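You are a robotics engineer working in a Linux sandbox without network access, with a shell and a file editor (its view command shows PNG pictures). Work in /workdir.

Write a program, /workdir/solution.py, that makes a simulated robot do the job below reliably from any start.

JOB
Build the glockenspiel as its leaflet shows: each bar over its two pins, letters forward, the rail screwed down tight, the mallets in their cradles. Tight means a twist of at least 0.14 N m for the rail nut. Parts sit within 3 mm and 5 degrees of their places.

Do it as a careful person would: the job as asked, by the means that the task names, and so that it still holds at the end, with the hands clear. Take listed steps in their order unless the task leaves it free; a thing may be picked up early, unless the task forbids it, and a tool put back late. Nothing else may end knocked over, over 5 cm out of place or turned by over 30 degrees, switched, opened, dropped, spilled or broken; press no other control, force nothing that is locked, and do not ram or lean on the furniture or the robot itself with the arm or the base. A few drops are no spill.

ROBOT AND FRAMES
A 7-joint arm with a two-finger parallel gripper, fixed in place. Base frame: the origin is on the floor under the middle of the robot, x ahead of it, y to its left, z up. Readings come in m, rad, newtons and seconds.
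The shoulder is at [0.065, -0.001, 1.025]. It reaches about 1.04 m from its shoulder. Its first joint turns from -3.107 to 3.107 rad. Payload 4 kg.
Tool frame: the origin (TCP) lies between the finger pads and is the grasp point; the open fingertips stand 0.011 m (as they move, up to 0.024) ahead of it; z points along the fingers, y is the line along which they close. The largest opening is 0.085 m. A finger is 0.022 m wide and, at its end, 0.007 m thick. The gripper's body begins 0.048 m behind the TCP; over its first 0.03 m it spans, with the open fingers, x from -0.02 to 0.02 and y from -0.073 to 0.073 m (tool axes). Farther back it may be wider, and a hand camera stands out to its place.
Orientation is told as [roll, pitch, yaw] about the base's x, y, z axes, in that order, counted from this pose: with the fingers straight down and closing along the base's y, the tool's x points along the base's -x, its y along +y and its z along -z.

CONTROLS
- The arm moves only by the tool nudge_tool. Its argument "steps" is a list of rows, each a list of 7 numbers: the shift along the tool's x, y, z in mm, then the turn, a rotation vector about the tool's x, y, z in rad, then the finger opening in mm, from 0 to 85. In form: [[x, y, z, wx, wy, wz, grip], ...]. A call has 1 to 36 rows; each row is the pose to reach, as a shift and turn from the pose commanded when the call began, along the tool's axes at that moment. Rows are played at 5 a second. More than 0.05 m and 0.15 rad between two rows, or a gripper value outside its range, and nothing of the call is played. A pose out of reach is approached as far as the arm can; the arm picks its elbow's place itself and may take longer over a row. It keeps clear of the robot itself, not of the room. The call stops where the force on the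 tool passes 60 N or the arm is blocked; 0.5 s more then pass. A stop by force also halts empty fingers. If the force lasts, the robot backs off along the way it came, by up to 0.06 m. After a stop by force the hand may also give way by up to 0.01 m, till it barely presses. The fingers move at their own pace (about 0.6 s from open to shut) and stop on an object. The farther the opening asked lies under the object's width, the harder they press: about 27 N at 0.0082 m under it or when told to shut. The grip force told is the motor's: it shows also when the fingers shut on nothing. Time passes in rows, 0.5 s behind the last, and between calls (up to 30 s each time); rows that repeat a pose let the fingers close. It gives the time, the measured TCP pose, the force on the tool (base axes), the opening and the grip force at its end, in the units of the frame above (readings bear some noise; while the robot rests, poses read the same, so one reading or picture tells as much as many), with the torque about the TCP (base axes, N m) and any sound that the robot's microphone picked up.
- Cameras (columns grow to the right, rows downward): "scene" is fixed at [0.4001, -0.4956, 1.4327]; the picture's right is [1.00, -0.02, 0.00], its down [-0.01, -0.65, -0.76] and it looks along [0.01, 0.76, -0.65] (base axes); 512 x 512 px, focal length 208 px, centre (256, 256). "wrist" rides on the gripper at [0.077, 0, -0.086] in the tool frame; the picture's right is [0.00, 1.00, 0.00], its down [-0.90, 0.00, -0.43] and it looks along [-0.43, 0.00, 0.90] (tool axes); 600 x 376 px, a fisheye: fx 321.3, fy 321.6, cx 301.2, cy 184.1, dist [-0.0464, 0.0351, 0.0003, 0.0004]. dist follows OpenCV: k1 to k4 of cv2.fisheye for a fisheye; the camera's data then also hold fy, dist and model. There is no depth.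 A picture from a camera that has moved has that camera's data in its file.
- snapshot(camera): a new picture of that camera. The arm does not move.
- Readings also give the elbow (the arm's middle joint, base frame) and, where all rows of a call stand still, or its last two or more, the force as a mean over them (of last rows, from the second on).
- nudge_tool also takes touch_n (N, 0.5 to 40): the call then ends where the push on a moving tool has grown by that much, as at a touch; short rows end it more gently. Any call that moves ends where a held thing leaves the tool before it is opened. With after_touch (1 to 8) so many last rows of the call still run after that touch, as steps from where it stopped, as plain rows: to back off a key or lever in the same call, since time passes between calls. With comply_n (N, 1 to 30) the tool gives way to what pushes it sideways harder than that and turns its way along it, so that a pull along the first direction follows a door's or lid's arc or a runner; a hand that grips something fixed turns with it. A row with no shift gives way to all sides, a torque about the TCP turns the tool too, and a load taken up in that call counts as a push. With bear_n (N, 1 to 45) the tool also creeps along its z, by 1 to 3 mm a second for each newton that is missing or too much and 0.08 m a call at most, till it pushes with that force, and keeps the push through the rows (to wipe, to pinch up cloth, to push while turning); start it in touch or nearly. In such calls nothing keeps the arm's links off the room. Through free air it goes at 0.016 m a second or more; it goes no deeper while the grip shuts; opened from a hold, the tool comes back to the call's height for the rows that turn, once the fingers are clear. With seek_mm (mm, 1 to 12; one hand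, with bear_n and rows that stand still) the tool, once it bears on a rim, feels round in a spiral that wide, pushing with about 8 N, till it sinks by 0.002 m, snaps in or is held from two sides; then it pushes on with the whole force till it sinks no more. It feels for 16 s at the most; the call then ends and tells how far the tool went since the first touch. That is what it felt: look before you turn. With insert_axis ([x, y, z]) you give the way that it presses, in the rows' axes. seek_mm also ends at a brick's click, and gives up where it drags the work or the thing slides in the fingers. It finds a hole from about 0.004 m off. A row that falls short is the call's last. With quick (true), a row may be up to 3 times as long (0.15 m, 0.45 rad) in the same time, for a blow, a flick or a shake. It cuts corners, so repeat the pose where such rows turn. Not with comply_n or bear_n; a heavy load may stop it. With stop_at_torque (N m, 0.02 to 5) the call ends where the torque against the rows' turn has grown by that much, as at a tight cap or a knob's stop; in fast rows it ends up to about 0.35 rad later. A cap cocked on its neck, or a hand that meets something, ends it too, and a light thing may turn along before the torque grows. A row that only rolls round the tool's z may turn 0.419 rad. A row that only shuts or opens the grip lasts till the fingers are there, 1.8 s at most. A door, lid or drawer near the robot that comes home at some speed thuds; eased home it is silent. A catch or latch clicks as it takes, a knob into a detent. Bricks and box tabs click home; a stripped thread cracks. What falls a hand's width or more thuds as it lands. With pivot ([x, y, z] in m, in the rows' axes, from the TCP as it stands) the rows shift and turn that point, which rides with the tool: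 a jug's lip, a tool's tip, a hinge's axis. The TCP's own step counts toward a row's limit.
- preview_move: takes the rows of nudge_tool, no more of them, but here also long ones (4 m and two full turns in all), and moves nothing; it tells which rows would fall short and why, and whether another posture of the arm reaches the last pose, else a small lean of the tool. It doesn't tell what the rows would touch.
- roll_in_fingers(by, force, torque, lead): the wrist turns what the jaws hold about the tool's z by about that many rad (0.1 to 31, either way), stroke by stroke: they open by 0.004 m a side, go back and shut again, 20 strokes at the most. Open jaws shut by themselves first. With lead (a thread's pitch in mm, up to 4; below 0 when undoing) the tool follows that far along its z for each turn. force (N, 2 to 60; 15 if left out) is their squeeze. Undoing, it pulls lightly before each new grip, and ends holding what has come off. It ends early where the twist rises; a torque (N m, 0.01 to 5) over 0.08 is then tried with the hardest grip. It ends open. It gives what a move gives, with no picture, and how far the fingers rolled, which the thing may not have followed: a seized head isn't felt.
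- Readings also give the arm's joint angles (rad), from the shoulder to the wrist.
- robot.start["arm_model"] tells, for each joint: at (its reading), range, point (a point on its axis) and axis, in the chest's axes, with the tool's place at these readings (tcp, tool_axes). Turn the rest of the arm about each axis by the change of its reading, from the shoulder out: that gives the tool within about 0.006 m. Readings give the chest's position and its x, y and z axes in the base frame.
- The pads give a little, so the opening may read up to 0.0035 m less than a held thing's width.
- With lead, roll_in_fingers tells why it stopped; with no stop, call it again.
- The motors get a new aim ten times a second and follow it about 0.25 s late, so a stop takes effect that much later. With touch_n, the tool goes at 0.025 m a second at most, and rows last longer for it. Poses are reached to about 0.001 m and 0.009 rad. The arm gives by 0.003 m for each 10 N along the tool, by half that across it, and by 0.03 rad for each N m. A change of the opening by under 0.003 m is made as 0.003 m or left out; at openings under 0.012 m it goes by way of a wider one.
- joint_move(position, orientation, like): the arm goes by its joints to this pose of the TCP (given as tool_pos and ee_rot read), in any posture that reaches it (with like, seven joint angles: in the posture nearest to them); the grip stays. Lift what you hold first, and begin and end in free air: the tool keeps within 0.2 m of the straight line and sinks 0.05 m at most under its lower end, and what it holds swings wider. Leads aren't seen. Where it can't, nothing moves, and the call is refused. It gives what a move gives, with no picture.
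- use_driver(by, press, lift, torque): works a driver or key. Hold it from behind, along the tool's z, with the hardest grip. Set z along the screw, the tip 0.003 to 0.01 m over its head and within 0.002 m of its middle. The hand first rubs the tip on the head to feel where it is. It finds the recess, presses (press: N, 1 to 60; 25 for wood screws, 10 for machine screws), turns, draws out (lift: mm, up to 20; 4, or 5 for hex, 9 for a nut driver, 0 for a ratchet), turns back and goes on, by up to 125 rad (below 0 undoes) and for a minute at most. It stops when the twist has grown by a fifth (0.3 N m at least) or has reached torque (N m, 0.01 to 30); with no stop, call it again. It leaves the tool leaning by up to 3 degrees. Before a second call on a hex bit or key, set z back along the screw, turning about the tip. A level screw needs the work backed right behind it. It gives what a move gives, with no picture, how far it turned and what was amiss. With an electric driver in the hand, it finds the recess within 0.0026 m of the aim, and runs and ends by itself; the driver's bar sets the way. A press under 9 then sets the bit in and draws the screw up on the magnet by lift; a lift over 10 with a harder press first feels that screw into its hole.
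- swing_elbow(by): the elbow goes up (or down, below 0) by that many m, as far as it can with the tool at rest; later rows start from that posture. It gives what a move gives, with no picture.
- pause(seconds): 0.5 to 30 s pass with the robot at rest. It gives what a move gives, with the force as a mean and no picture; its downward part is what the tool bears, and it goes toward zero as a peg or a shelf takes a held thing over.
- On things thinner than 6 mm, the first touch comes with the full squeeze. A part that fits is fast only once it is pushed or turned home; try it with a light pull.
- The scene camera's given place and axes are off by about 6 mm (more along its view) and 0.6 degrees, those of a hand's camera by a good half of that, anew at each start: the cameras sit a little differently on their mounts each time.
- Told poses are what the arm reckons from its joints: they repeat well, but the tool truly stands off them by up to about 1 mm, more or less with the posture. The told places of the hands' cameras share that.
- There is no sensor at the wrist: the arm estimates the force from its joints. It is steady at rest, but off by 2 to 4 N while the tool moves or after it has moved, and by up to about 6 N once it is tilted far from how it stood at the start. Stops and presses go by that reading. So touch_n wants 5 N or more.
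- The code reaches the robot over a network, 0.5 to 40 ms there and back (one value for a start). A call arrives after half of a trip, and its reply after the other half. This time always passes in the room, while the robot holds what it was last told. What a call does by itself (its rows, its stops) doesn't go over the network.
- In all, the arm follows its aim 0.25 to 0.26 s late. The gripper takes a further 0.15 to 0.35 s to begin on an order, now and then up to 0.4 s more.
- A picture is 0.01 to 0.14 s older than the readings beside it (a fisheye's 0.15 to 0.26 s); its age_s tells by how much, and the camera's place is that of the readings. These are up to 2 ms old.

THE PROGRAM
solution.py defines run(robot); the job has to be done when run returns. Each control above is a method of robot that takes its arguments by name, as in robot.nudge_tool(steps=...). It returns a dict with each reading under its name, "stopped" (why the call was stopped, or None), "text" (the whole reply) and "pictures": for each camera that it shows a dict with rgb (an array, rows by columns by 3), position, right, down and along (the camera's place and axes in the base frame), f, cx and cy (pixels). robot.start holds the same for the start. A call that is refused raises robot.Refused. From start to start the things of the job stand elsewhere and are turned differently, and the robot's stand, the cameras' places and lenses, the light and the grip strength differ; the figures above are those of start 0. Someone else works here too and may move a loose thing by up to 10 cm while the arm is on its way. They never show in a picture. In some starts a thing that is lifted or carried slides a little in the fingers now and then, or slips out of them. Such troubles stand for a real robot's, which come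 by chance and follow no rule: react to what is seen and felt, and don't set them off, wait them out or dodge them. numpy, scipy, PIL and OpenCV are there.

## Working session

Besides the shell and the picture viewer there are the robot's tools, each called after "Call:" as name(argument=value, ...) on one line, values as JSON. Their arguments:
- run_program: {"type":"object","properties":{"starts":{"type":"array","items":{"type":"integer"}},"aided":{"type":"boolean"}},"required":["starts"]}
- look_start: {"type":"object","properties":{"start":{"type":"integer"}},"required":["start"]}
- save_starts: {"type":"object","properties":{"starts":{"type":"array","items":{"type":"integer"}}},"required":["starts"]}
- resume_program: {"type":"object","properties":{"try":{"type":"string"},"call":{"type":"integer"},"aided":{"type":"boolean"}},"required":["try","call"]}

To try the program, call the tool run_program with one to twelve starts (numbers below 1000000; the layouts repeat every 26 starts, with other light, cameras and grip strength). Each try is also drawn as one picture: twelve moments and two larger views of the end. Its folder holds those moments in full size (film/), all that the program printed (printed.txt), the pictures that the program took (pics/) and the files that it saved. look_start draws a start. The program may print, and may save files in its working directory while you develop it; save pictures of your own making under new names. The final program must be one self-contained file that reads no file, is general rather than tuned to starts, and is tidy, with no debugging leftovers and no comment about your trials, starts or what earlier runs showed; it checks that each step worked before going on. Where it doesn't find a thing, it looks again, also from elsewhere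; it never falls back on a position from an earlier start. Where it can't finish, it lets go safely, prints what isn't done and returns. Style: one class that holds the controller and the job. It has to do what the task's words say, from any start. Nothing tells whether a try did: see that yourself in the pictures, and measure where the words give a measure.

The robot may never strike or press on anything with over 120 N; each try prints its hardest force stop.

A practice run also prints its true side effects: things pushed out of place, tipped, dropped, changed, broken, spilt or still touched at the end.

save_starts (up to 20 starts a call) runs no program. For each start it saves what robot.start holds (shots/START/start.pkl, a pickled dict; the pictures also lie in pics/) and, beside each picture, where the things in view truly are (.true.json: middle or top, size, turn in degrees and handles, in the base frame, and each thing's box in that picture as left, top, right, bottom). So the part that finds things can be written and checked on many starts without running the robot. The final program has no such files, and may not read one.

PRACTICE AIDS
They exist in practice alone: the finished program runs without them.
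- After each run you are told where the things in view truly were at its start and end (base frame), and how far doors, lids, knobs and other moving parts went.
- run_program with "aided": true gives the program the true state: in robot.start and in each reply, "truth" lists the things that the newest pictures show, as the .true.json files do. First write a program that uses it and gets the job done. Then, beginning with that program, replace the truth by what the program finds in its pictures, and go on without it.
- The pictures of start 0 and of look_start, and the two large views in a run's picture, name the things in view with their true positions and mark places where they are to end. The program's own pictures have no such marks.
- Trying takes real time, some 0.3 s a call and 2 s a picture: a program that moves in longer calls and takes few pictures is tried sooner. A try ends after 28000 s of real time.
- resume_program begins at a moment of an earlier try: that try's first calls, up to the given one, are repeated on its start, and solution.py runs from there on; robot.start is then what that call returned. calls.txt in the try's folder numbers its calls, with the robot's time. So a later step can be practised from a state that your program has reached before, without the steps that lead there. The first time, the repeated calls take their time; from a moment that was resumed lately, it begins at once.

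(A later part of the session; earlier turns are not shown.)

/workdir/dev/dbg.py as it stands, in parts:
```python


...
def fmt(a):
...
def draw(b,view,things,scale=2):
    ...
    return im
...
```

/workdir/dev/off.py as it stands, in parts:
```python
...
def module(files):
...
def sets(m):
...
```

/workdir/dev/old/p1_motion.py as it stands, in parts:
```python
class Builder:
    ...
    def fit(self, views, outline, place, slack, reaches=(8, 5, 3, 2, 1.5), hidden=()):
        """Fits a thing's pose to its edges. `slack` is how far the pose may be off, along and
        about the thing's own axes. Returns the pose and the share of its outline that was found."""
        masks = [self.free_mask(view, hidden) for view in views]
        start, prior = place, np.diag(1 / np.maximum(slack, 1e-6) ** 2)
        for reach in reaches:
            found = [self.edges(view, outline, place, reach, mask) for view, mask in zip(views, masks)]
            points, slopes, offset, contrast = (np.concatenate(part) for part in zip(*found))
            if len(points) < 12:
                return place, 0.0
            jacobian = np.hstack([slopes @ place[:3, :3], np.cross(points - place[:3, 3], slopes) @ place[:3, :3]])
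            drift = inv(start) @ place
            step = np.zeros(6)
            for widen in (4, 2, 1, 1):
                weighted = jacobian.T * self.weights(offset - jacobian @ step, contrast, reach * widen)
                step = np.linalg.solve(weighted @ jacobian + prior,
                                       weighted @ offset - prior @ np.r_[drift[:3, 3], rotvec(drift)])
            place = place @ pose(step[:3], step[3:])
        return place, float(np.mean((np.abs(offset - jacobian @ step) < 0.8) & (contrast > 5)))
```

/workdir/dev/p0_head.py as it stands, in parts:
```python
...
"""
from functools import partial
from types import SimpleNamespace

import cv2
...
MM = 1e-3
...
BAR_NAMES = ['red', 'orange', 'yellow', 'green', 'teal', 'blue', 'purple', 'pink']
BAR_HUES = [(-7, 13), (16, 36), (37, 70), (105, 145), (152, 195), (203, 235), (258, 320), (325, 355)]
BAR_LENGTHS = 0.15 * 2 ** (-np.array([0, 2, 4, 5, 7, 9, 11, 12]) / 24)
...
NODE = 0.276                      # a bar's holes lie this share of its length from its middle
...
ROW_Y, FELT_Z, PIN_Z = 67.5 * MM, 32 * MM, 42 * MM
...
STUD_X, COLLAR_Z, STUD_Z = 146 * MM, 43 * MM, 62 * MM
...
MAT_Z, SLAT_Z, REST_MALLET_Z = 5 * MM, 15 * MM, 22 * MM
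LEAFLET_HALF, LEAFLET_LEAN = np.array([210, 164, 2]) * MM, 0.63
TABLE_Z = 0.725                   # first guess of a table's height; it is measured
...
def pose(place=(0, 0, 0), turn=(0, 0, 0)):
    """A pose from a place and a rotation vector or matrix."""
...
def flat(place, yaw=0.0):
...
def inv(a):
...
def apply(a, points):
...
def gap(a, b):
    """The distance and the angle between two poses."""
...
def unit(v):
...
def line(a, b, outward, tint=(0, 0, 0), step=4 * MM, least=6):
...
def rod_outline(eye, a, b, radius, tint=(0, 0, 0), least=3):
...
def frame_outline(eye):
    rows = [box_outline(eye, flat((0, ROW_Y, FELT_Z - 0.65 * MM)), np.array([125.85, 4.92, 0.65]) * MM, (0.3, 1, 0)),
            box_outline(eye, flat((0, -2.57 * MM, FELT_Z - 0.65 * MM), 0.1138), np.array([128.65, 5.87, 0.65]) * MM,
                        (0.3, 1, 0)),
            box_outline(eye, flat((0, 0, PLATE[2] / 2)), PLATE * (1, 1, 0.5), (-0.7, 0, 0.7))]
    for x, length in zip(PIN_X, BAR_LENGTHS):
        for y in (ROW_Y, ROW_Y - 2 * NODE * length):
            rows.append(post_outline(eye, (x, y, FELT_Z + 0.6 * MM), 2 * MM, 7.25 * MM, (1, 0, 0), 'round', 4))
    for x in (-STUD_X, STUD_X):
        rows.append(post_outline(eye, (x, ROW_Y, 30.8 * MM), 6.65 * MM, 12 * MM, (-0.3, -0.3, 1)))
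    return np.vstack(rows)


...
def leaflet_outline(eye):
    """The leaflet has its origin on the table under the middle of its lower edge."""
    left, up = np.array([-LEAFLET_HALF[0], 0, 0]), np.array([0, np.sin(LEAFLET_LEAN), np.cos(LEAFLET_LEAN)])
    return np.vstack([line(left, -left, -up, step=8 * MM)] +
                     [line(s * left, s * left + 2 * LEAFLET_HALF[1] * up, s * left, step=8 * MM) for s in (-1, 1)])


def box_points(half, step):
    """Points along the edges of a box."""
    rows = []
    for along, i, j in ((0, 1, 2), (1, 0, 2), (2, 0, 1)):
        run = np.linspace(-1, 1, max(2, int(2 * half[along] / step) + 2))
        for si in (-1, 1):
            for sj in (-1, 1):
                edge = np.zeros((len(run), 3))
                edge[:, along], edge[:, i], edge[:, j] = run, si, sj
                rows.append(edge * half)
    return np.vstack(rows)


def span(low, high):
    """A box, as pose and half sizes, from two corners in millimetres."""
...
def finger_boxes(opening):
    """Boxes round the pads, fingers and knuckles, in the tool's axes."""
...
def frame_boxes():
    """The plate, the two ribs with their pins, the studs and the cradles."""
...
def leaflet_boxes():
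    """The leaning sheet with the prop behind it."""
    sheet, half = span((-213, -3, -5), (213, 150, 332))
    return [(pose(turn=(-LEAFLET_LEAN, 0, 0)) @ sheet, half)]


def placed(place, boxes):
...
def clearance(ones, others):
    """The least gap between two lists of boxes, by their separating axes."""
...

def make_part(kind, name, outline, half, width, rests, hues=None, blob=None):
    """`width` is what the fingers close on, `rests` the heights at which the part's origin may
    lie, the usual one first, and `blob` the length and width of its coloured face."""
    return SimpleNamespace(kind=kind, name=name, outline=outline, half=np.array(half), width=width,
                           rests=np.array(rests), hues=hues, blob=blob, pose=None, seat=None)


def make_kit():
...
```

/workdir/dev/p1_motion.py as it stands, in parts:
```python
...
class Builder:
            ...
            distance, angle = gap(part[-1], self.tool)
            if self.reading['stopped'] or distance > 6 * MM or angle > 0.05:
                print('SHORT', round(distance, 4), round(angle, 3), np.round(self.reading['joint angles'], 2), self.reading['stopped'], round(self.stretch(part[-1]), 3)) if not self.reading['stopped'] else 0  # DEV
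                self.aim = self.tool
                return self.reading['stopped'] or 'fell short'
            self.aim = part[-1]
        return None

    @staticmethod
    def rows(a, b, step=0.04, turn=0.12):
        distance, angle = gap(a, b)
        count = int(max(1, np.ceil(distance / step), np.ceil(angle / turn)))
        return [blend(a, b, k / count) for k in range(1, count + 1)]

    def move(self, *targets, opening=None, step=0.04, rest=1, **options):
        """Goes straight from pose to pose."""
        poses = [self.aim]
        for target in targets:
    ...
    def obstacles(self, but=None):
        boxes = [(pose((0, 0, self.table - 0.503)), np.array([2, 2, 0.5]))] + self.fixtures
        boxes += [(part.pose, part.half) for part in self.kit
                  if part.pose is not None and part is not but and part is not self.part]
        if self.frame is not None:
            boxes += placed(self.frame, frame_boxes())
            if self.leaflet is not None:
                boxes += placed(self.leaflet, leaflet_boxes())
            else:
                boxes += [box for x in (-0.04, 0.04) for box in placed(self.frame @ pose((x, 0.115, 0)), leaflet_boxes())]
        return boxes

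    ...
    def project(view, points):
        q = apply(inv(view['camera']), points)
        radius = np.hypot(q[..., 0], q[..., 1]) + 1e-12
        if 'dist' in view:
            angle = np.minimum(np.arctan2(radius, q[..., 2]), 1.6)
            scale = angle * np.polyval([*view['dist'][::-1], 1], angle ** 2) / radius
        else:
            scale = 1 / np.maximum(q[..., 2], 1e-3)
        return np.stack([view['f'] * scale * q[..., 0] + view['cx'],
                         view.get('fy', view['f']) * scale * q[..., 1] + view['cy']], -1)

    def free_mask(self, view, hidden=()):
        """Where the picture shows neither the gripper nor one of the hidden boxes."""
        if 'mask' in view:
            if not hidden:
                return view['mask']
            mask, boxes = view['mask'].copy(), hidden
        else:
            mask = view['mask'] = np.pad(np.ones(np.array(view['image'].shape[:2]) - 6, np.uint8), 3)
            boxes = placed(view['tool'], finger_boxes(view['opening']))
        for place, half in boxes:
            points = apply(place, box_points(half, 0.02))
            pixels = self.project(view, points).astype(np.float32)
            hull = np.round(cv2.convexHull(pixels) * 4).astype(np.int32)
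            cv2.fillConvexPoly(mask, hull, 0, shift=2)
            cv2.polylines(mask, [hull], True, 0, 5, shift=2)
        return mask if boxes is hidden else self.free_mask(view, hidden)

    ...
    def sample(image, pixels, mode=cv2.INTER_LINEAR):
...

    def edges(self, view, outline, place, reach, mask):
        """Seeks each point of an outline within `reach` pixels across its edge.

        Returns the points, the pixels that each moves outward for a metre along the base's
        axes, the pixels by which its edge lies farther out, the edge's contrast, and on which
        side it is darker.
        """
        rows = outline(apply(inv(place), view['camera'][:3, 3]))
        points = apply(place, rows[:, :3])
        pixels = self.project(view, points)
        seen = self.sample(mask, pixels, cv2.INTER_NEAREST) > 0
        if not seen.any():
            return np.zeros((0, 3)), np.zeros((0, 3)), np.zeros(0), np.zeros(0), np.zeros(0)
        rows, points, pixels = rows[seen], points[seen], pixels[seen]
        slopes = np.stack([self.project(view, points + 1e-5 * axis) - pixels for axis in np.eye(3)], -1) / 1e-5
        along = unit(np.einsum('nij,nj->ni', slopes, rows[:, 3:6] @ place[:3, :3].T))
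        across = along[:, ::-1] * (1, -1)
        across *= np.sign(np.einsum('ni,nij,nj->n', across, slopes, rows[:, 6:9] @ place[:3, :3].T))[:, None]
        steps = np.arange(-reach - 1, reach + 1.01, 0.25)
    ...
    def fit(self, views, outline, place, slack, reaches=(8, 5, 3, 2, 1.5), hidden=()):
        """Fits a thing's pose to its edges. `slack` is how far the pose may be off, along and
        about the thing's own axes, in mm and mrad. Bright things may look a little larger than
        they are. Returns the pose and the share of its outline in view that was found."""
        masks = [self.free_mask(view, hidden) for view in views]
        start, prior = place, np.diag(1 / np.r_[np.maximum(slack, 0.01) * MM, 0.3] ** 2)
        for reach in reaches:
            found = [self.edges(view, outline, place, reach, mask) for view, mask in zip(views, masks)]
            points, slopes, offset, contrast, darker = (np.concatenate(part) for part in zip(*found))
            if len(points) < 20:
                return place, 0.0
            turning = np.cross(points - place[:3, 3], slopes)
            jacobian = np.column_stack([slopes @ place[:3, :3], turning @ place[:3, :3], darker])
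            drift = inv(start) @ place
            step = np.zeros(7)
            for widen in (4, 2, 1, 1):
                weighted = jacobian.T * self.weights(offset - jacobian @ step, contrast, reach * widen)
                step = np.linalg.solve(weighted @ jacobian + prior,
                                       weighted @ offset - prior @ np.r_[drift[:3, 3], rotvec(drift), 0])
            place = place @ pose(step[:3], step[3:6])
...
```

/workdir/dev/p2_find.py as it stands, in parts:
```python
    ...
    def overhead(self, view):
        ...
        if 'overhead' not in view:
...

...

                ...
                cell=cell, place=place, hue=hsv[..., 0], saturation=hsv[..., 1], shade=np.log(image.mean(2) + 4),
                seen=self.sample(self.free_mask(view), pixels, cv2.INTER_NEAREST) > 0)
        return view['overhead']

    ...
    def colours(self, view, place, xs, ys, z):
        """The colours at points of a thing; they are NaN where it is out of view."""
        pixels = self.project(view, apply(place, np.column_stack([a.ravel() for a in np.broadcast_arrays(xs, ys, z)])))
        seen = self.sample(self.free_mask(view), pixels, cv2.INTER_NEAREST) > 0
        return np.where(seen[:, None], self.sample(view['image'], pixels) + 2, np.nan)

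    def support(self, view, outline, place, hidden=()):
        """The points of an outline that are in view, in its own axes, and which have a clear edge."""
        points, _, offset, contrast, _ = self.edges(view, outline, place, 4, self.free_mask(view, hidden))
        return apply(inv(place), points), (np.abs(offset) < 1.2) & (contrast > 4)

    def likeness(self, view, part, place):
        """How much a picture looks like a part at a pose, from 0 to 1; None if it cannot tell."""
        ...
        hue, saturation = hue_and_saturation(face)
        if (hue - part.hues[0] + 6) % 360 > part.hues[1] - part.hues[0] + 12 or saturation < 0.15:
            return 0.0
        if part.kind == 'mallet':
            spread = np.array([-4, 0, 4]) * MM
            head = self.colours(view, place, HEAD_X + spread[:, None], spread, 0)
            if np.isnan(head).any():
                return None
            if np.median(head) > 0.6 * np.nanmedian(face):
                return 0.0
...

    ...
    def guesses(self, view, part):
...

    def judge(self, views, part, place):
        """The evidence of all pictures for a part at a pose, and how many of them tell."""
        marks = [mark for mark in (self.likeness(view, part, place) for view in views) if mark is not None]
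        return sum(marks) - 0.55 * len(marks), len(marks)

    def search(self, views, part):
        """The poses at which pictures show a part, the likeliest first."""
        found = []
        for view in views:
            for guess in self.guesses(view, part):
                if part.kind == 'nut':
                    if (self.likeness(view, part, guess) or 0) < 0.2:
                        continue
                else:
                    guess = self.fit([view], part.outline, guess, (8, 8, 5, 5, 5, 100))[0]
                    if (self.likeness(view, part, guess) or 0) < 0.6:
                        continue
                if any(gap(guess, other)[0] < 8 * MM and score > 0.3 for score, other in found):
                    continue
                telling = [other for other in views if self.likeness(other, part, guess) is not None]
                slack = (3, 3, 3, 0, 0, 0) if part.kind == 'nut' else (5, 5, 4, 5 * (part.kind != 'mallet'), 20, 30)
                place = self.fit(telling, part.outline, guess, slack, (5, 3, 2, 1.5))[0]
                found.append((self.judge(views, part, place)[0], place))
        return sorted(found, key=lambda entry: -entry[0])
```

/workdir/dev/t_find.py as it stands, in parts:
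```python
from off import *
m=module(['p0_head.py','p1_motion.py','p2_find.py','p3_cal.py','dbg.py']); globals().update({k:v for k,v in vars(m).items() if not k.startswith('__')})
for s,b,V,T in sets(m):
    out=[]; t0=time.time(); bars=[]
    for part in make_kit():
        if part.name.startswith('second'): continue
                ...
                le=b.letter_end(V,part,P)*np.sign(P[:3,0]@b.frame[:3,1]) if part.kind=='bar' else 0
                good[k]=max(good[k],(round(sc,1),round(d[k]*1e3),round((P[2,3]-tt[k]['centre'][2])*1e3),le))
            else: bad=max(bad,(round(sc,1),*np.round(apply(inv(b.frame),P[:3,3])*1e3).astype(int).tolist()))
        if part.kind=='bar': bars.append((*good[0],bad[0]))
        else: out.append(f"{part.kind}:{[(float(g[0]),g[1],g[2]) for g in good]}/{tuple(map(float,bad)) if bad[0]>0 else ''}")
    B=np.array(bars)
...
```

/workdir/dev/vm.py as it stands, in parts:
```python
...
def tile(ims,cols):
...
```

```bash
cd /workdir/dev; python - <<'E'
s=open('p0_head.py').read()
s=s.replace('''def make_part(''','''def behind(eye, points, boxes, margin=1.2 * MM):
    """Which points the boxes hide from the eye."""
    hit = np.zeros(len(points), bool)
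    for place, half in boxes:
        start, ends = apply(inv(place), eye), apply(inv(place), points)
        shares = (np.array([-1, 1])[:, None, None] * (half + margin) - start) / (ends - start + 1e-12)
        enter, leave = shares.min(0).max(1), shares.max(0).min(1)
        hit |= (enter < leave) & (enter < 1) & (leave > 0)
    return hit


def make_part(''')
s=s.replace('''(-0.3, -0.3, 1)))
''','''(-0.3, -0.3, 1)))
        rows.append(rod_outline(eye, (x, ROW_Y, 52 * MM), (x, ROW_Y, STUD_Z - MM), 3 * MM, least=5))
''')
open('p0_head.py','w').write(s)
s=open('p1_motion.py').read()
i=s.index("    def free_mask("); j=s.index("    @staticmethod\n    def sample")
s=s[:i]+'''    def visible(self, view, pixels):
        """Which pixels lie in the picture and clear of the gripper."""
        if 'mask' not in view:
            mask = view['mask'] = np.pad(np.ones(np.array(view['image'].shape[:2]) - 6, np.uint8), 3)
            for place, half in placed(view['tool'], finger_boxes(view['opening'])):
                corners = self.project(view, apply(place, box_points(half, 0.02))).astype(np.float32)
                hull = np.round(cv2.convexHull(corners) * 4).astype(np.int32)
                cv2.fillConvexPoly(mask, hull, 0, shift=2)
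                cv2.polylines(mask, [hull], True, 0, 5, shift=2)
        return self.sample(view['mask'], pixels, cv2.INTER_NEAREST) > 0

'''+s[j:]
s=s.replace("def edges(self, view, outline, place, reach, mask):","def edges(self, view, outline, place, reach, hidden):")
s=s.replace("seen = self.sample(mask, pixels, cv2.INTER_NEAREST) > 0","seen = self.visible(view, pixels) & ~behind(view['camera'][:3, 3], points, hidden)")
s=s.replace("        masks = [self.free_mask(view, hidden) for view in views]\n","")
s=s.replace("found = [self.edges(view, outline, place, reach, mask) for view, mask in zip(views, masks)]","found = [self.edges(view, outline, place, reach, hidden) for view in views]")
s=s.replace('''        if 'dist' in view:
            angle = np.minimum(np.arctan2(radius, q[..., 2]), 1.6)
            scale = angle * np.polyval([*view['dist'][::-1], 1], angle ** 2) / radius
        else:
            scale = 1 / np.maximum(q[..., 2], 1e-3)
        return np.stack([view['f'] * scale * q[..., 0] + view['cx'],
                         view.get('fy', view['f']) * scale * q[..., 1] + view['cy']], -1)
''','''        angle = np.minimum(np.arctan2(radius, q[..., 2]), 1.6)
        scale = angle * np.polyval([*view['dist'][::-1], 1], angle ** 2) / radius
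        return scale[..., None] * q[..., :2] * (view['f'], view['fy']) + (view['cx'], view['cy'])
''')
s=s.replace("if len(points) < 20:","if len(points) < 12:")
open('p1_motion.py','w').write(s)
s=open('p2_find.py').read()
s=s.replace("seen=self.sample(self.free_mask(view), pixels, cv2.INTER_NEAREST) > 0)","seen=self.visible(view, pixels))")
s=s.replace('''        seen = self.sample(self.free_mask(view), pixels, cv2.INTER_NEAREST) > 0
        return np.where(seen[:, None],''','''        return np.where(self.visible(view, pixels)[:, None],''')
s=s.replace("self.edges(view, outline, place, 4, self.free_mask(view, hidden))","self.edges(view, outline, place, 4, hidden)")
s=s.replace('''                return 0.0
        return float(found''','''                return 0.0
        else:
            hole = STUD_X if part.kind == 'rail' else NODE * part.blob[0]
            holes = self.colours(view, place, [-hole, hole], 0, part.half[2])
            if (holes.max(1) > 0.7 * np.nanmedian(face.max(1))).any():
                return 0.2
        return float(found''')
i=s.index("    def judge(")
s=s[:i]+'''    def judge(self, views, part, place):
        """A part's likeness over all pictures that tell; those that show it in their middle count most."""
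        total, weight = 0.0, 0.1
        for view in views:
            if self.likeness(view, part, place) is not None:
                nearby = self.fit([view], part.outline, place, (1.5, 1.5, 0.5, 0, 0, 10), (3, 2))[0]
                share = unit(apply(inv(view['camera']), place[:3, 3]))[2] ** 6
                total, weight = total + share * (self.likeness(view, part, nearby) or 0), weight + share
        return total / weight

    def search(self, views, part):
        """The poses at which pictures show a part, with their likeness, the likeliest first."""
        found = []
        taken = [(other.pose, other.half) for other in self.kit if other is not part and other.pose is not None]
        for view in views:
            for guess in self.guesses(view, part):
                if part.kind == 'nut':
                    if (self.likeness(view, part, guess) or 0) < 0.15:
                        continue
                    guess = self.fit([view], part.outline, guess, (2, 2, 0, 0, 0, 0), (3, 2))[0]
                else:
                    guess = self.fit([view], part.outline, guess, (8, 8, 5, 5, 5, 100))[0]
                if (self.likeness(view, part, guess) or 0) < 0.5:
                    continue
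                if any(gap(guess, other)[0] < 8 * MM and mark > 0.7 for mark, other in found):
                    continue
                telling = [other for other in views if self.likeness(other, part, guess) is not None]
                slack = (3, 3, 3, 0, 0, 0) if part.kind == 'nut' else (5, 5, 4, 5 * (part.kind != 'mallet'), 20, 30)
                place = self.fit(telling, part.outline, guess, slack, (6, 4, 3, 2))[0]
                if not taken or clearance([(place, part.half * 0.7)], taken) > 0:
                    found.append((self.judge(views, part, place), place))
        return sorted(found, key=lambda entry: -entry[0])

    def find_leaflet(self, views):
        """The leaflet stands behind the frame; it matters only as a thing to keep clear of."""
        hidden, best = placed(self.frame, frame_boxes()), 0.4
        for x, y, yaw in product((-0.03, 0, 0.03), (0.125, 0.15, 0.175), (-0.06, 0, 0.06)):
            place = self.fit(views, leaflet_outline, self.frame @ flat((x, y, 0), yaw), (20, 20, 0, 0, 0, 50),
                             (18, 12, 8, 5, 3), hidden)[0]
            points, found = map(np.concatenate, zip(*(self.support(view, leaflet_outline, place, hidden) for view in views)))
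            sides = points[:, 2] > MM
            share = min(found[group].sum() / (group.sum() + 5) for group in (sides, ~sides))
            if share > best:
                self.leaflet, best = place, share
        return best
'''
open('p2_find.py','w').write(s)
s=open('p0_head.py').read()
s=s.replace("from functools import partial\n","from functools import partial\nfrom itertools import product\n")
open('p0_head.py','w').write(s)
s=open('t_find.py').read()
s=s.replace("for part in make_kit():","""q=b.find_leaflet([v for v in V if (b.frame[:3,1]@(v['camera'][:3,3]-b.frame[:3,3]))>-0.08]); L=[t for t in T if 'leaflet' in t['name']]
    out.append(f"leaf {q:.2f} "+(str(np.round(apply(inv(b.leaflet),L[0]['centre'])[:2]*1e3).astype(int).tolist()) if L and b.leaflet is not None else '-'))
    for part in b.kit:""").replace("round(sc,1)","round(sc,2)").replace("bad[0]>0 else","bad[0]>0.3 else").replace("        if part.kind=='bar': bars","        if part.kind in('bar','rail'): part.pose=(b.search(V,part) or [(0,None)])[0][1]\n        if part.kind=='bar': bars")
open('t_find.py','w').write(s)
E
python t_find.py 2>&1 | tail -n 22
```

```text
26 bars 0.79 2.0 3.0 L 0.9 bad 0.07 leaf0.40-rail:[(0.9,1,1)]/nut:[(0.95,1,0),(0.74,3,6)]/mallet:[(0.84,4,1),(0.89,4,1)]/(0.52,-278.0,76.0,20.0) 17
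27 bars 0.69 1.0 4.0 L 2.1 bad 0.32 leaf0.40[-14,106]rail:[(0.92,1,1)]/nut:[(0.95,1,1),(0.97,1,1)]/mallet:[(0.82,4,0),(0.79,3,1)]/(0.42,-275.0,94.0,20.0) 17
28 bars 0.6 1.0 3.0 L 0.9 bad -9.0 leaf0.40-rail:[(0.92,1,1)]/(0.38,-44.0,-162.0,4.0)nut:[(0.94,1,1),(0.87,1,1)]/mallet:[(0.75,3,1),(0.94,3,1)]/(0.34,272.0,93.0,19.0) 17
31 bars 0.81 1.0 3.0 L 1.5 bad -9.0 leaf0.40-rail:[(0.94,1,1)]/nut:[(0.94,0,0),(0.93,2,1)]/mallet:[(0.79,5,0),(0.78,4,1)]/ 17
32 bars 0.56 1.0 3.0 L 1.3 bad 0.27 leaf0.43[16,144]rail:[(0.94,0,1)]/nut:[(0.93,0,1),(0.95,1,0)]/mallet:[(0.84,4,1),(0.94,3,0)]/(0.44,-342.0,57.0,19.0) 16
33 bars 0.77 1.0 3.0 L 1.8 bad -9.0 leaf0.40-rail:[(0.95,1,1)]/nut:[(0.92,1,1),(0.95,2,0)]/mallet:[(0.9,4,1),(0.85,3,0)]/(0.35,345.0,76.0,19.0) 16
34 bars 0.61 1.0 3.0 L 0.6 bad 0.41 leaf0.40-rail:[(0.87,1,1)]/nut:[(0.92,1,1),(0.92,1,-1)]/(0.32,430.0,38.0,-4.0)mallet:[(0.8,5,0),(0.89,5,1)]/(0.41,266.0,93.0,20.0) 17
36 bars 0.78 1.0 4.0 L 1.0 bad 0.26 leaf0.44[-4,96]rail:[(0.93,0,1)]/nut:[(0.94,0,1),(0.95,1,1)]/(0.37,602.0,126.0,4.0)mallet:[(0.83,5,1),(0.91,3,1)]/ 15
37 bars 0.59 2.0 2.0 L 1.5 bad 0.22 leaf0.40-rail:[(0.93,1,1)]/nut:[(0.89,3,4),(0.95,1,1)]/mallet:[(0.75,4,1),(0.8,3,0)]/ 15
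30 bars 0.41 1.0 4.0 L 0.0 bad -9.0 leaf0.40-rail:[(0.93,1,1)]/nut:[(0.95,1,1),(0.72,1,1)]/mallet:[(0.87,5,1),(0.83,4,2)]/(0.52,-333.0,120.0,19.0) 16
35 bars 0.69 1.0 3.0 L 1.8 bad -9.0 leaf0.40-rail:[(0.95,1,0)]/nut:[(0.96,1,0),(0.95,0,0)]/mallet:[(0.84,5,1),(0.82,3,-1)]/(0.32,270.0,69.0,19.0) 15
5 bars -9.0 3.0 3.0 L 0.0 bad 0.26 leaf0.40-rail:[(0.66,0,0)]/nut:[(0.87,1,0),(0.75,1,2)]/mallet:[(0.41,1,2),(0.89,3,1)]/(0.49,-341.0,95.0,22.0) 11
8 bars 0.58 2.0 4.0 L 1.6 bad 0.2 leaf0.42[-32,68]rail:[(0.91,2,1)]/(0.32,7.0,-211.0,5.0)nut:[(0.88,1,3),(0.81,1,2)]/mallet:[(0.45,5,1),(0.9,2,-5)]/(0.35,-294.0,51.0,20.0) 11
9 bars 0.53 1.0 3.0 L 0.9 bad 0.21 leaf0.40-rail:[(0.93,0,1)]/(0.38,35.0,-164.0,5.0)nut:[(0.89,0,0),(0.88,1,1)]/mallet:[(0.38,0,1),(0.86,5,2)]/(0.64,-343.0,81.0,23.0) 11
12 bars -9.0 8.0 6.0 L 0.0 bad -9.0 leaf0.41[2,93]rail:[(0.92,1,1)]/nut:[(0.87,3,2),(-9.0,0,0)]/mallet:[(0.52,7,2),(0.87,7,3)]/(0.43,-314.0,-219.0,24.0) 11
13 bars 0.8 1.0 4.0 L 0.8 bad -9.0 leaf0.40[-32,62]rail:[(0.93,1,0)]/nut:[(0.91,1,-1),(0.87,1,2)]/mallet:[(-9.0,0,0),(0.84,5,8)]/(0.41,277.0,72.0,20.0) 11
16 bars 0.58 2.0 9.0 L 0.5 bad 0.1 leaf0.40-rail:[(0.94,1,-1)]/nut:[(0.84,1,0),(0.96,1,0)]/mallet:[(-9.0,0,0),(0.89,4,1)]/ 11
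20 bars 0.54 2.0 4.0 L 0.0 bad 0.34 leaf0.40-rail:[(0.93,0,0)]/nut:[(0.88,1,3),(0.91,1,1)]/mallet:[(0.37,2,1),(0.58,5,4)]/ 11
21 bars -9.0 1.0 3.0 L 0.0 bad 0.26 leaf0.40-rail:[(0.9,0,0)]/nut:[(0.93,0,0),(0.88,1,0)]/mallet:[(-9.0,0,0),(0.83,3,1)]/ 10
22 bars 0.61 1.0 4.0 L 0.8 bad 0.3 leaf0.40-rail:[(0.9,1,1)]/nut:[(0.89,2,3),(0.86,1,0)]/mallet:[(0.36,7,-4),(0.87,3,2)]/(0.49,274.0,95.0,20.0) 10
23 bars 0.67 2.0 3.0 L 0.8 bad -9.0 leaf0.40-rail:[(0.93,1,1)]/nut:[(0.9,0,-1),(0.87,1,2)]/(0.52,-421.0,188.0,6.0)mallet:[(0.88,4,2),(0.89,1,-5)]/(0.5,-340.0,110.0,16.0) 10
24 bars 0.65 2.0 4.0 L 0.8 bad -9.0 leaf0.42[-35,52]rail:[(0.95,2,1)]/nut:[(0.88,2,1),(0.82,1,2)]/mallet:[(0.15,7,9),(0.89,2,1)]/ 12
```

```bash
cd /workdir/dev; cat > t_leaf.py <<'E'
from off import *
from vm import tile
m=module(['p0_head.py','p1_motion.py','p2_find.py','p3_cal.py','dbg.py']); globals().update({k:v for k,v in vars(m).items() if not k.startswith('__')})
for s,b,V,T in sets(m):
    if s!=30: continue
    L=[t for t in T if 'leaflet' in t['name']][0]; P=flat((*L['centre'][:2],b.table),np.radians(L['yaw']))@pose((0,-0.0965,0))
    cv2.imwrite('/workdir/v/a.png',tile([cv2.resize(draw(b,V[i],[(leaflet_outline,P)],1),None,fx=.85,fy=.85) for i in (6,7,8,9,10,11,12,13,14)],3))
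    for part in b.kit[:8]:
        sc,P=b.search(V,part)[0]
        print(part.name,round(sc,2),[(i,round(x,1)) for i,x in enumerate(b.likeness(v,part,P) for v in V) if x is not None])
E
python t_leaf.py
```

```text
red bar 0.82 [(0, 0.5), (13, 1.0), (14, 1.0), (15, 0.7)]
orange bar 0.9 [(6, 0.7), (7, 1.0), (8, 0.8)]
yellow bar 0.89 [(6, 0.7), (7, 0.9), (8, 0.6)]
green bar 0.73 [(13, 0.9), (14, 0.7), (15, 0.7)]
teal bar 0.83 [(6, 0.5), (7, 1.0), (8, 0.8)]
blue bar 0.7 [(0, 0.6), (13, 0.6), (14, 0.7), (15, 0.7)]
purple bar 0.84 [(6, 0.6), (7, 1.0), (8, 0.8)]
pink bar 0.41 [(13, 0.0), (14, 1.0), (15, 0.5)]
```

View /workdir/v/a.png

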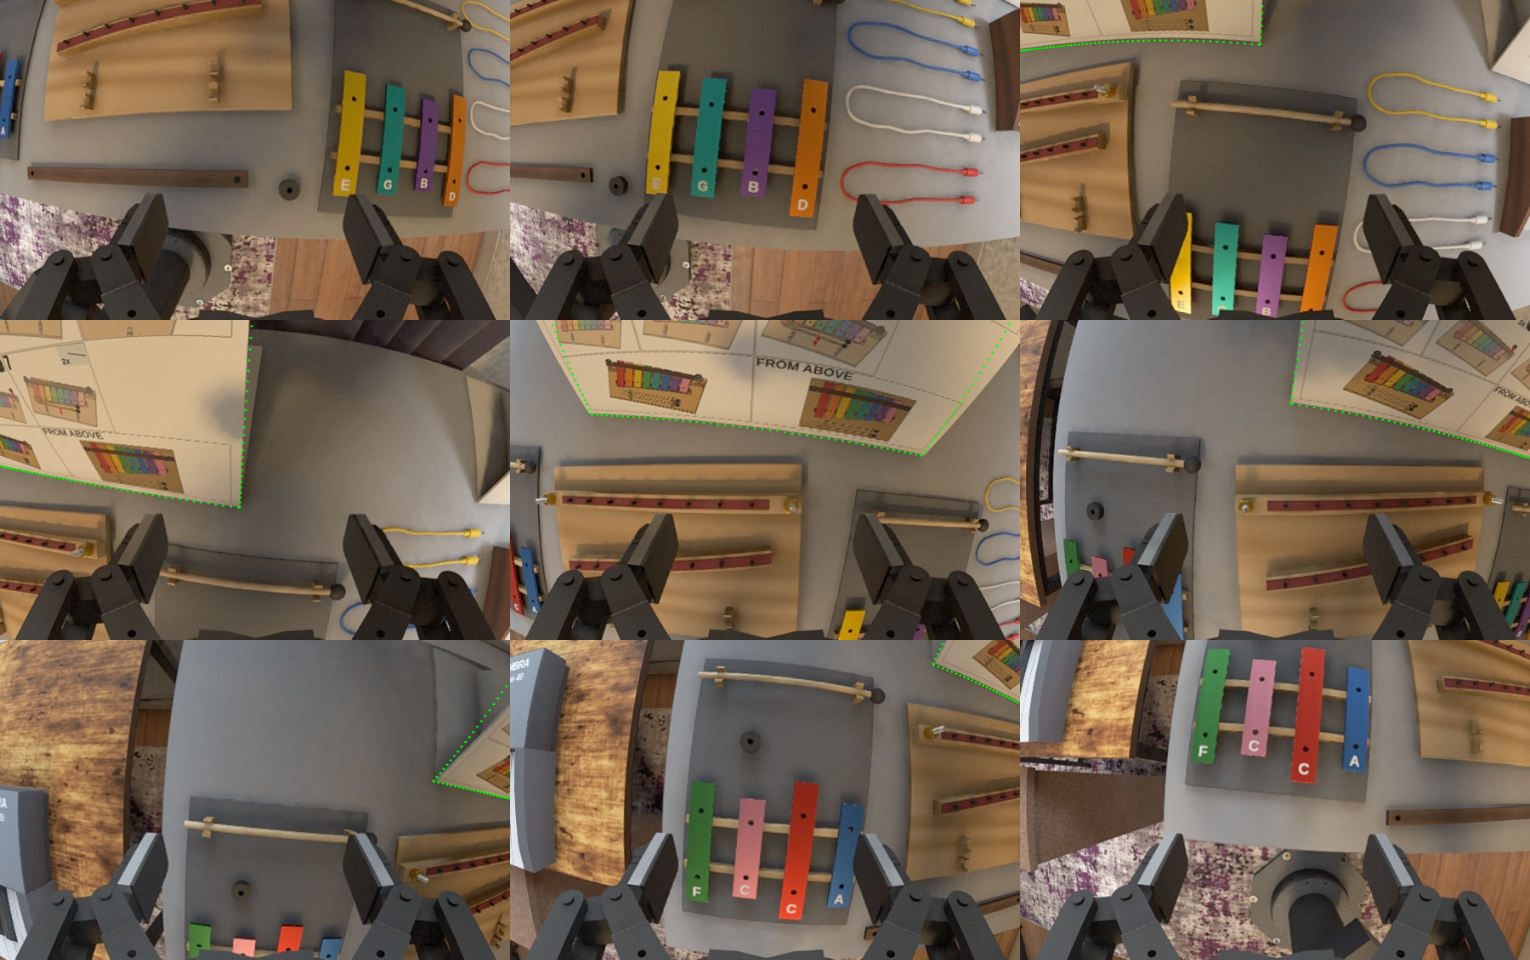

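```bash
cd /workdir/dev; cat > t_leaf.py <<'E'
from off import *
m=module(['p0_head.py','p1_motion.py','p2_find.py','p3_cal.py','dbg.py']); globals().update({k:v for k,v in vars(m).items() if not k.startswith('__')})
for s,b,V,T in sets(m):
    if s<26: break
    L=[t for t in T if 'leaflet' in t['name']][0]; P=flat((*L['centre'][:2],b.table),np.radians(L['yaw']))@pose((0,-0.0965,0),(0.12,0,0))
    Q,q=b.fit(V[6:],leaflet_outline,P,(10,10,0,100,0,30),(18,12,8,5,3,2))
    print(s,L['size'],fmt(inv(P@pose(turn=(-0.12,0,0)))@Q),round(q,2),np.round(apply(inv(b.frame),Q[:3,3])*1e3))
E
python t_leaf.py
```

```text
26 [0.42, 0.193, 0.265] [-1.23  2.02  0.24] [ 7.88  0.04 -0.27] 0.51 [ 34. 127.   0.]
27 [0.42, 0.193, 0.265] [-0.92  4.53  0.55] [ 8.56  0.01 -0.1 ] 0.61 [ -5. 173.   1.]
28 [0.42, 0.193, 0.265] [ 0.95 -0.01  0.01] [ 7.69 -0.02  0.13] 0.73 [-27. 162.   0.]
31 [0.42, 0.193, 0.265] [-1.8   4.59  0.55] [ 8.37 -0.04  0.27] 0.68 [ -1. 176.   1.]
32 [0.42, 0.193, 0.265] [0.23 1.69 0.18] [ 9.23 -0.05  0.35] 0.58 [ 23. 156.   0.]
33 [0.42, 0.193, 0.265] [1.77 6.79 0.83] [ 8.37 -0.12  0.92] 0.58 [ 79. 194.   1.]
34 [0.42, 0.193, 0.265] [-0.18  0.34  0.04] [ 7.65  0.02 -0.14] 0.55 [-54. 139.   0.]
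36 [0.42, 0.193, 0.265] [-0.45  3.94  0.48] [ 8.39  0.   -0.01] 0.71 [-10. 175.   0.]
37 [0.42, 0.193, 0.265] [2.32 0.89 0.11] [ 7.15 -0.06  0.46] 0.65 [ -6. 142.   0.]
30 [0.42, 0.193, 0.265] [0.12 1.84 0.22] [ 7.76  0.   -0.03] 0.65 [107. 148.   0.]
35 [0.42, 0.193, 0.265] [1.31 5.52 0.67] [ 7.91  0.03 -0.2 ] 0.68 [ 25. 173.   1.]
```

```bash
cd /workdir/dev; python - <<'E'
s=open('p0_head.py').read()
s=s.replace("LEAFLET_HALF, LEAFLET_LEAN = np.array([210, 164, 2]) * MM, 0.63","LEAFLET_WIDTH, LEAFLET_HEIGHT, LEAFLET_LEAN = 420 * MM, 300 * MM, 0.49")
i=s.index("    left, up = np.array([-LEAFLET"); j=s.index("def box_points")
s=s[:i]+'''    left, up = np.array([-LEAFLET_WIDTH / 2, 0, 0]), np.array([0, np.sin(LEAFLET_LEAN), np.cos(LEAFLET_LEAN)])
    tint = (-0.8, -0.4, 0.4)
    return np.vstack([line(left, -left, -up, tint, 10 * MM)] +
                     [line(s * left, s * left + LEAFLET_HEIGHT * up, s * left, tint, 10 * MM) for s in (-1, 1)])


'''+s[j:]
s=s.replace("span((-213, -3, -5), (213, 150, 332))","span((-213, -3, -5), (213, 175, 303))")
s=s.replace("(325, 355)]","(325, 362)]")
open('p0_head.py','w').write(s)
s=open('p2_find.py').read()
s=s.replace("(hue - part.hues[0] + 6) % 360 > part.hues[1] - part.hues[0] + 12","(hue - part.hues[0] + 12) % 360 > part.hues[1] - part.hues[0] + 24")
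s=s.replace("product((-0.03, 0, 0.03), (0.125, 0.15, 0.175), (-0.06, 0, 0.06))","product(np.linspace(-0.12, 0.12, 7), (0.135, 0.16, 0.185), (-0.05, 0.05))").replace("(18, 12, 8, 5, 3), hidden","(24, 14, 8, 4), hidden")
open('p2_find.py','w').write(s)
s=open('p1_motion.py').read()
s=s.replace("for x in (-0.04, 0.04) for box in placed(self.frame @ pose((x, 0.115, 0))","for x in (-0.1, 0.1) for box in placed(self.frame @ pose((x, 0.12, 0))")
open('p1_motion.py','w').write(s)
E
cat > t_leaf.py <<'E'
from off import *
m=module(['p0_head.py','p1_motion.py','p2_find.py','p3_cal.py','dbg.py']); globals().update({k:v for k,v in vars(m).items() if not k.startswith('__')})
o=[]
for s,b,V,T in sets(m):
    L=[t for t in T if 'leaflet' in t['name']]; t0=time.time()
    q=b.find_leaflet([v for v in V[5:] if (b.frame[:3,1]@(v['camera'][:3,3]-b.frame[:3,3]))>-0.08])
    o.append(f"{s}:{q:.2f} "+(str(np.round(apply(inv(b.leaflet),L[0]['centre'])[:2]*1e3).astype(int).tolist()) if L and b.leaflet is not None else '-'))
print(' '.join(o),time.time()-t0)
E
python t_leaf.py
```

```text
26:0.44 [1, 95] 27:0.43 [-1, 95] 28:0.40 - 31:0.46 [0, 94] 32:0.57 [0, 95] 33:0.40 - 34:0.54 [0, 95] 36:0.40 - 37:0.41 [-1, 94] 30:0.53 [0, 95] 35:0.40 [0, 94] 5:0.43 [1, 92] 8:0.51 [1, 95] 9:0.60 [0, 94] 12:0.58 [3, 94] 13:0.40 - 16:0.54 [1, 93] 20:0.59 [0, 94] 21:0.41 [0, 92] 22:0.58 [-1, 94] 23:0.40 - 24:0.51 [0, 93] 0.48954153060913086
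```

```bash
cd /workdir/dev; python - <<'E'
s=open('p2_find.py').read()
s=s.replace("placed(self.frame, frame_boxes()), 0.4","placed(self.frame, frame_boxes()), 0.15")
s=s.replace("share = min(found[group].sum() / (group.sum() + 5) for group in (sides, ~sides))","share = np.prod([found[group].sum() / (group.sum() + 5) for group in (sides, ~sides)])")
open('p2_find.py','w').write(s)
E
python t_leaf.py
```

```text
26:0.25 [1, 95] 27:0.28 [-1, 95] 28:0.21 [-1, 96] 31:0.29 [0, 94] 32:0.45 [0, 95] 33:0.23 [0, 94] 34:0.38 [0, 95] 36:0.25 [2, 96] 37:0.26 [-1, 94] 30:0.38 [0, 95] 35:0.31 [1, 94] 5:0.41 [1, 92] 8:0.28 [1, 95] 9:0.55 [0, 94] 12:0.53 [3, 94] 13:0.22 [1, 93] 16:0.51 [1, 93] 20:0.54 [0, 94] 21:0.36 [0, 92] 22:0.49 [-1, 94] 23:0.27 [0, 94] 24:0.46 [0, 93] 0.49278974533081055
```

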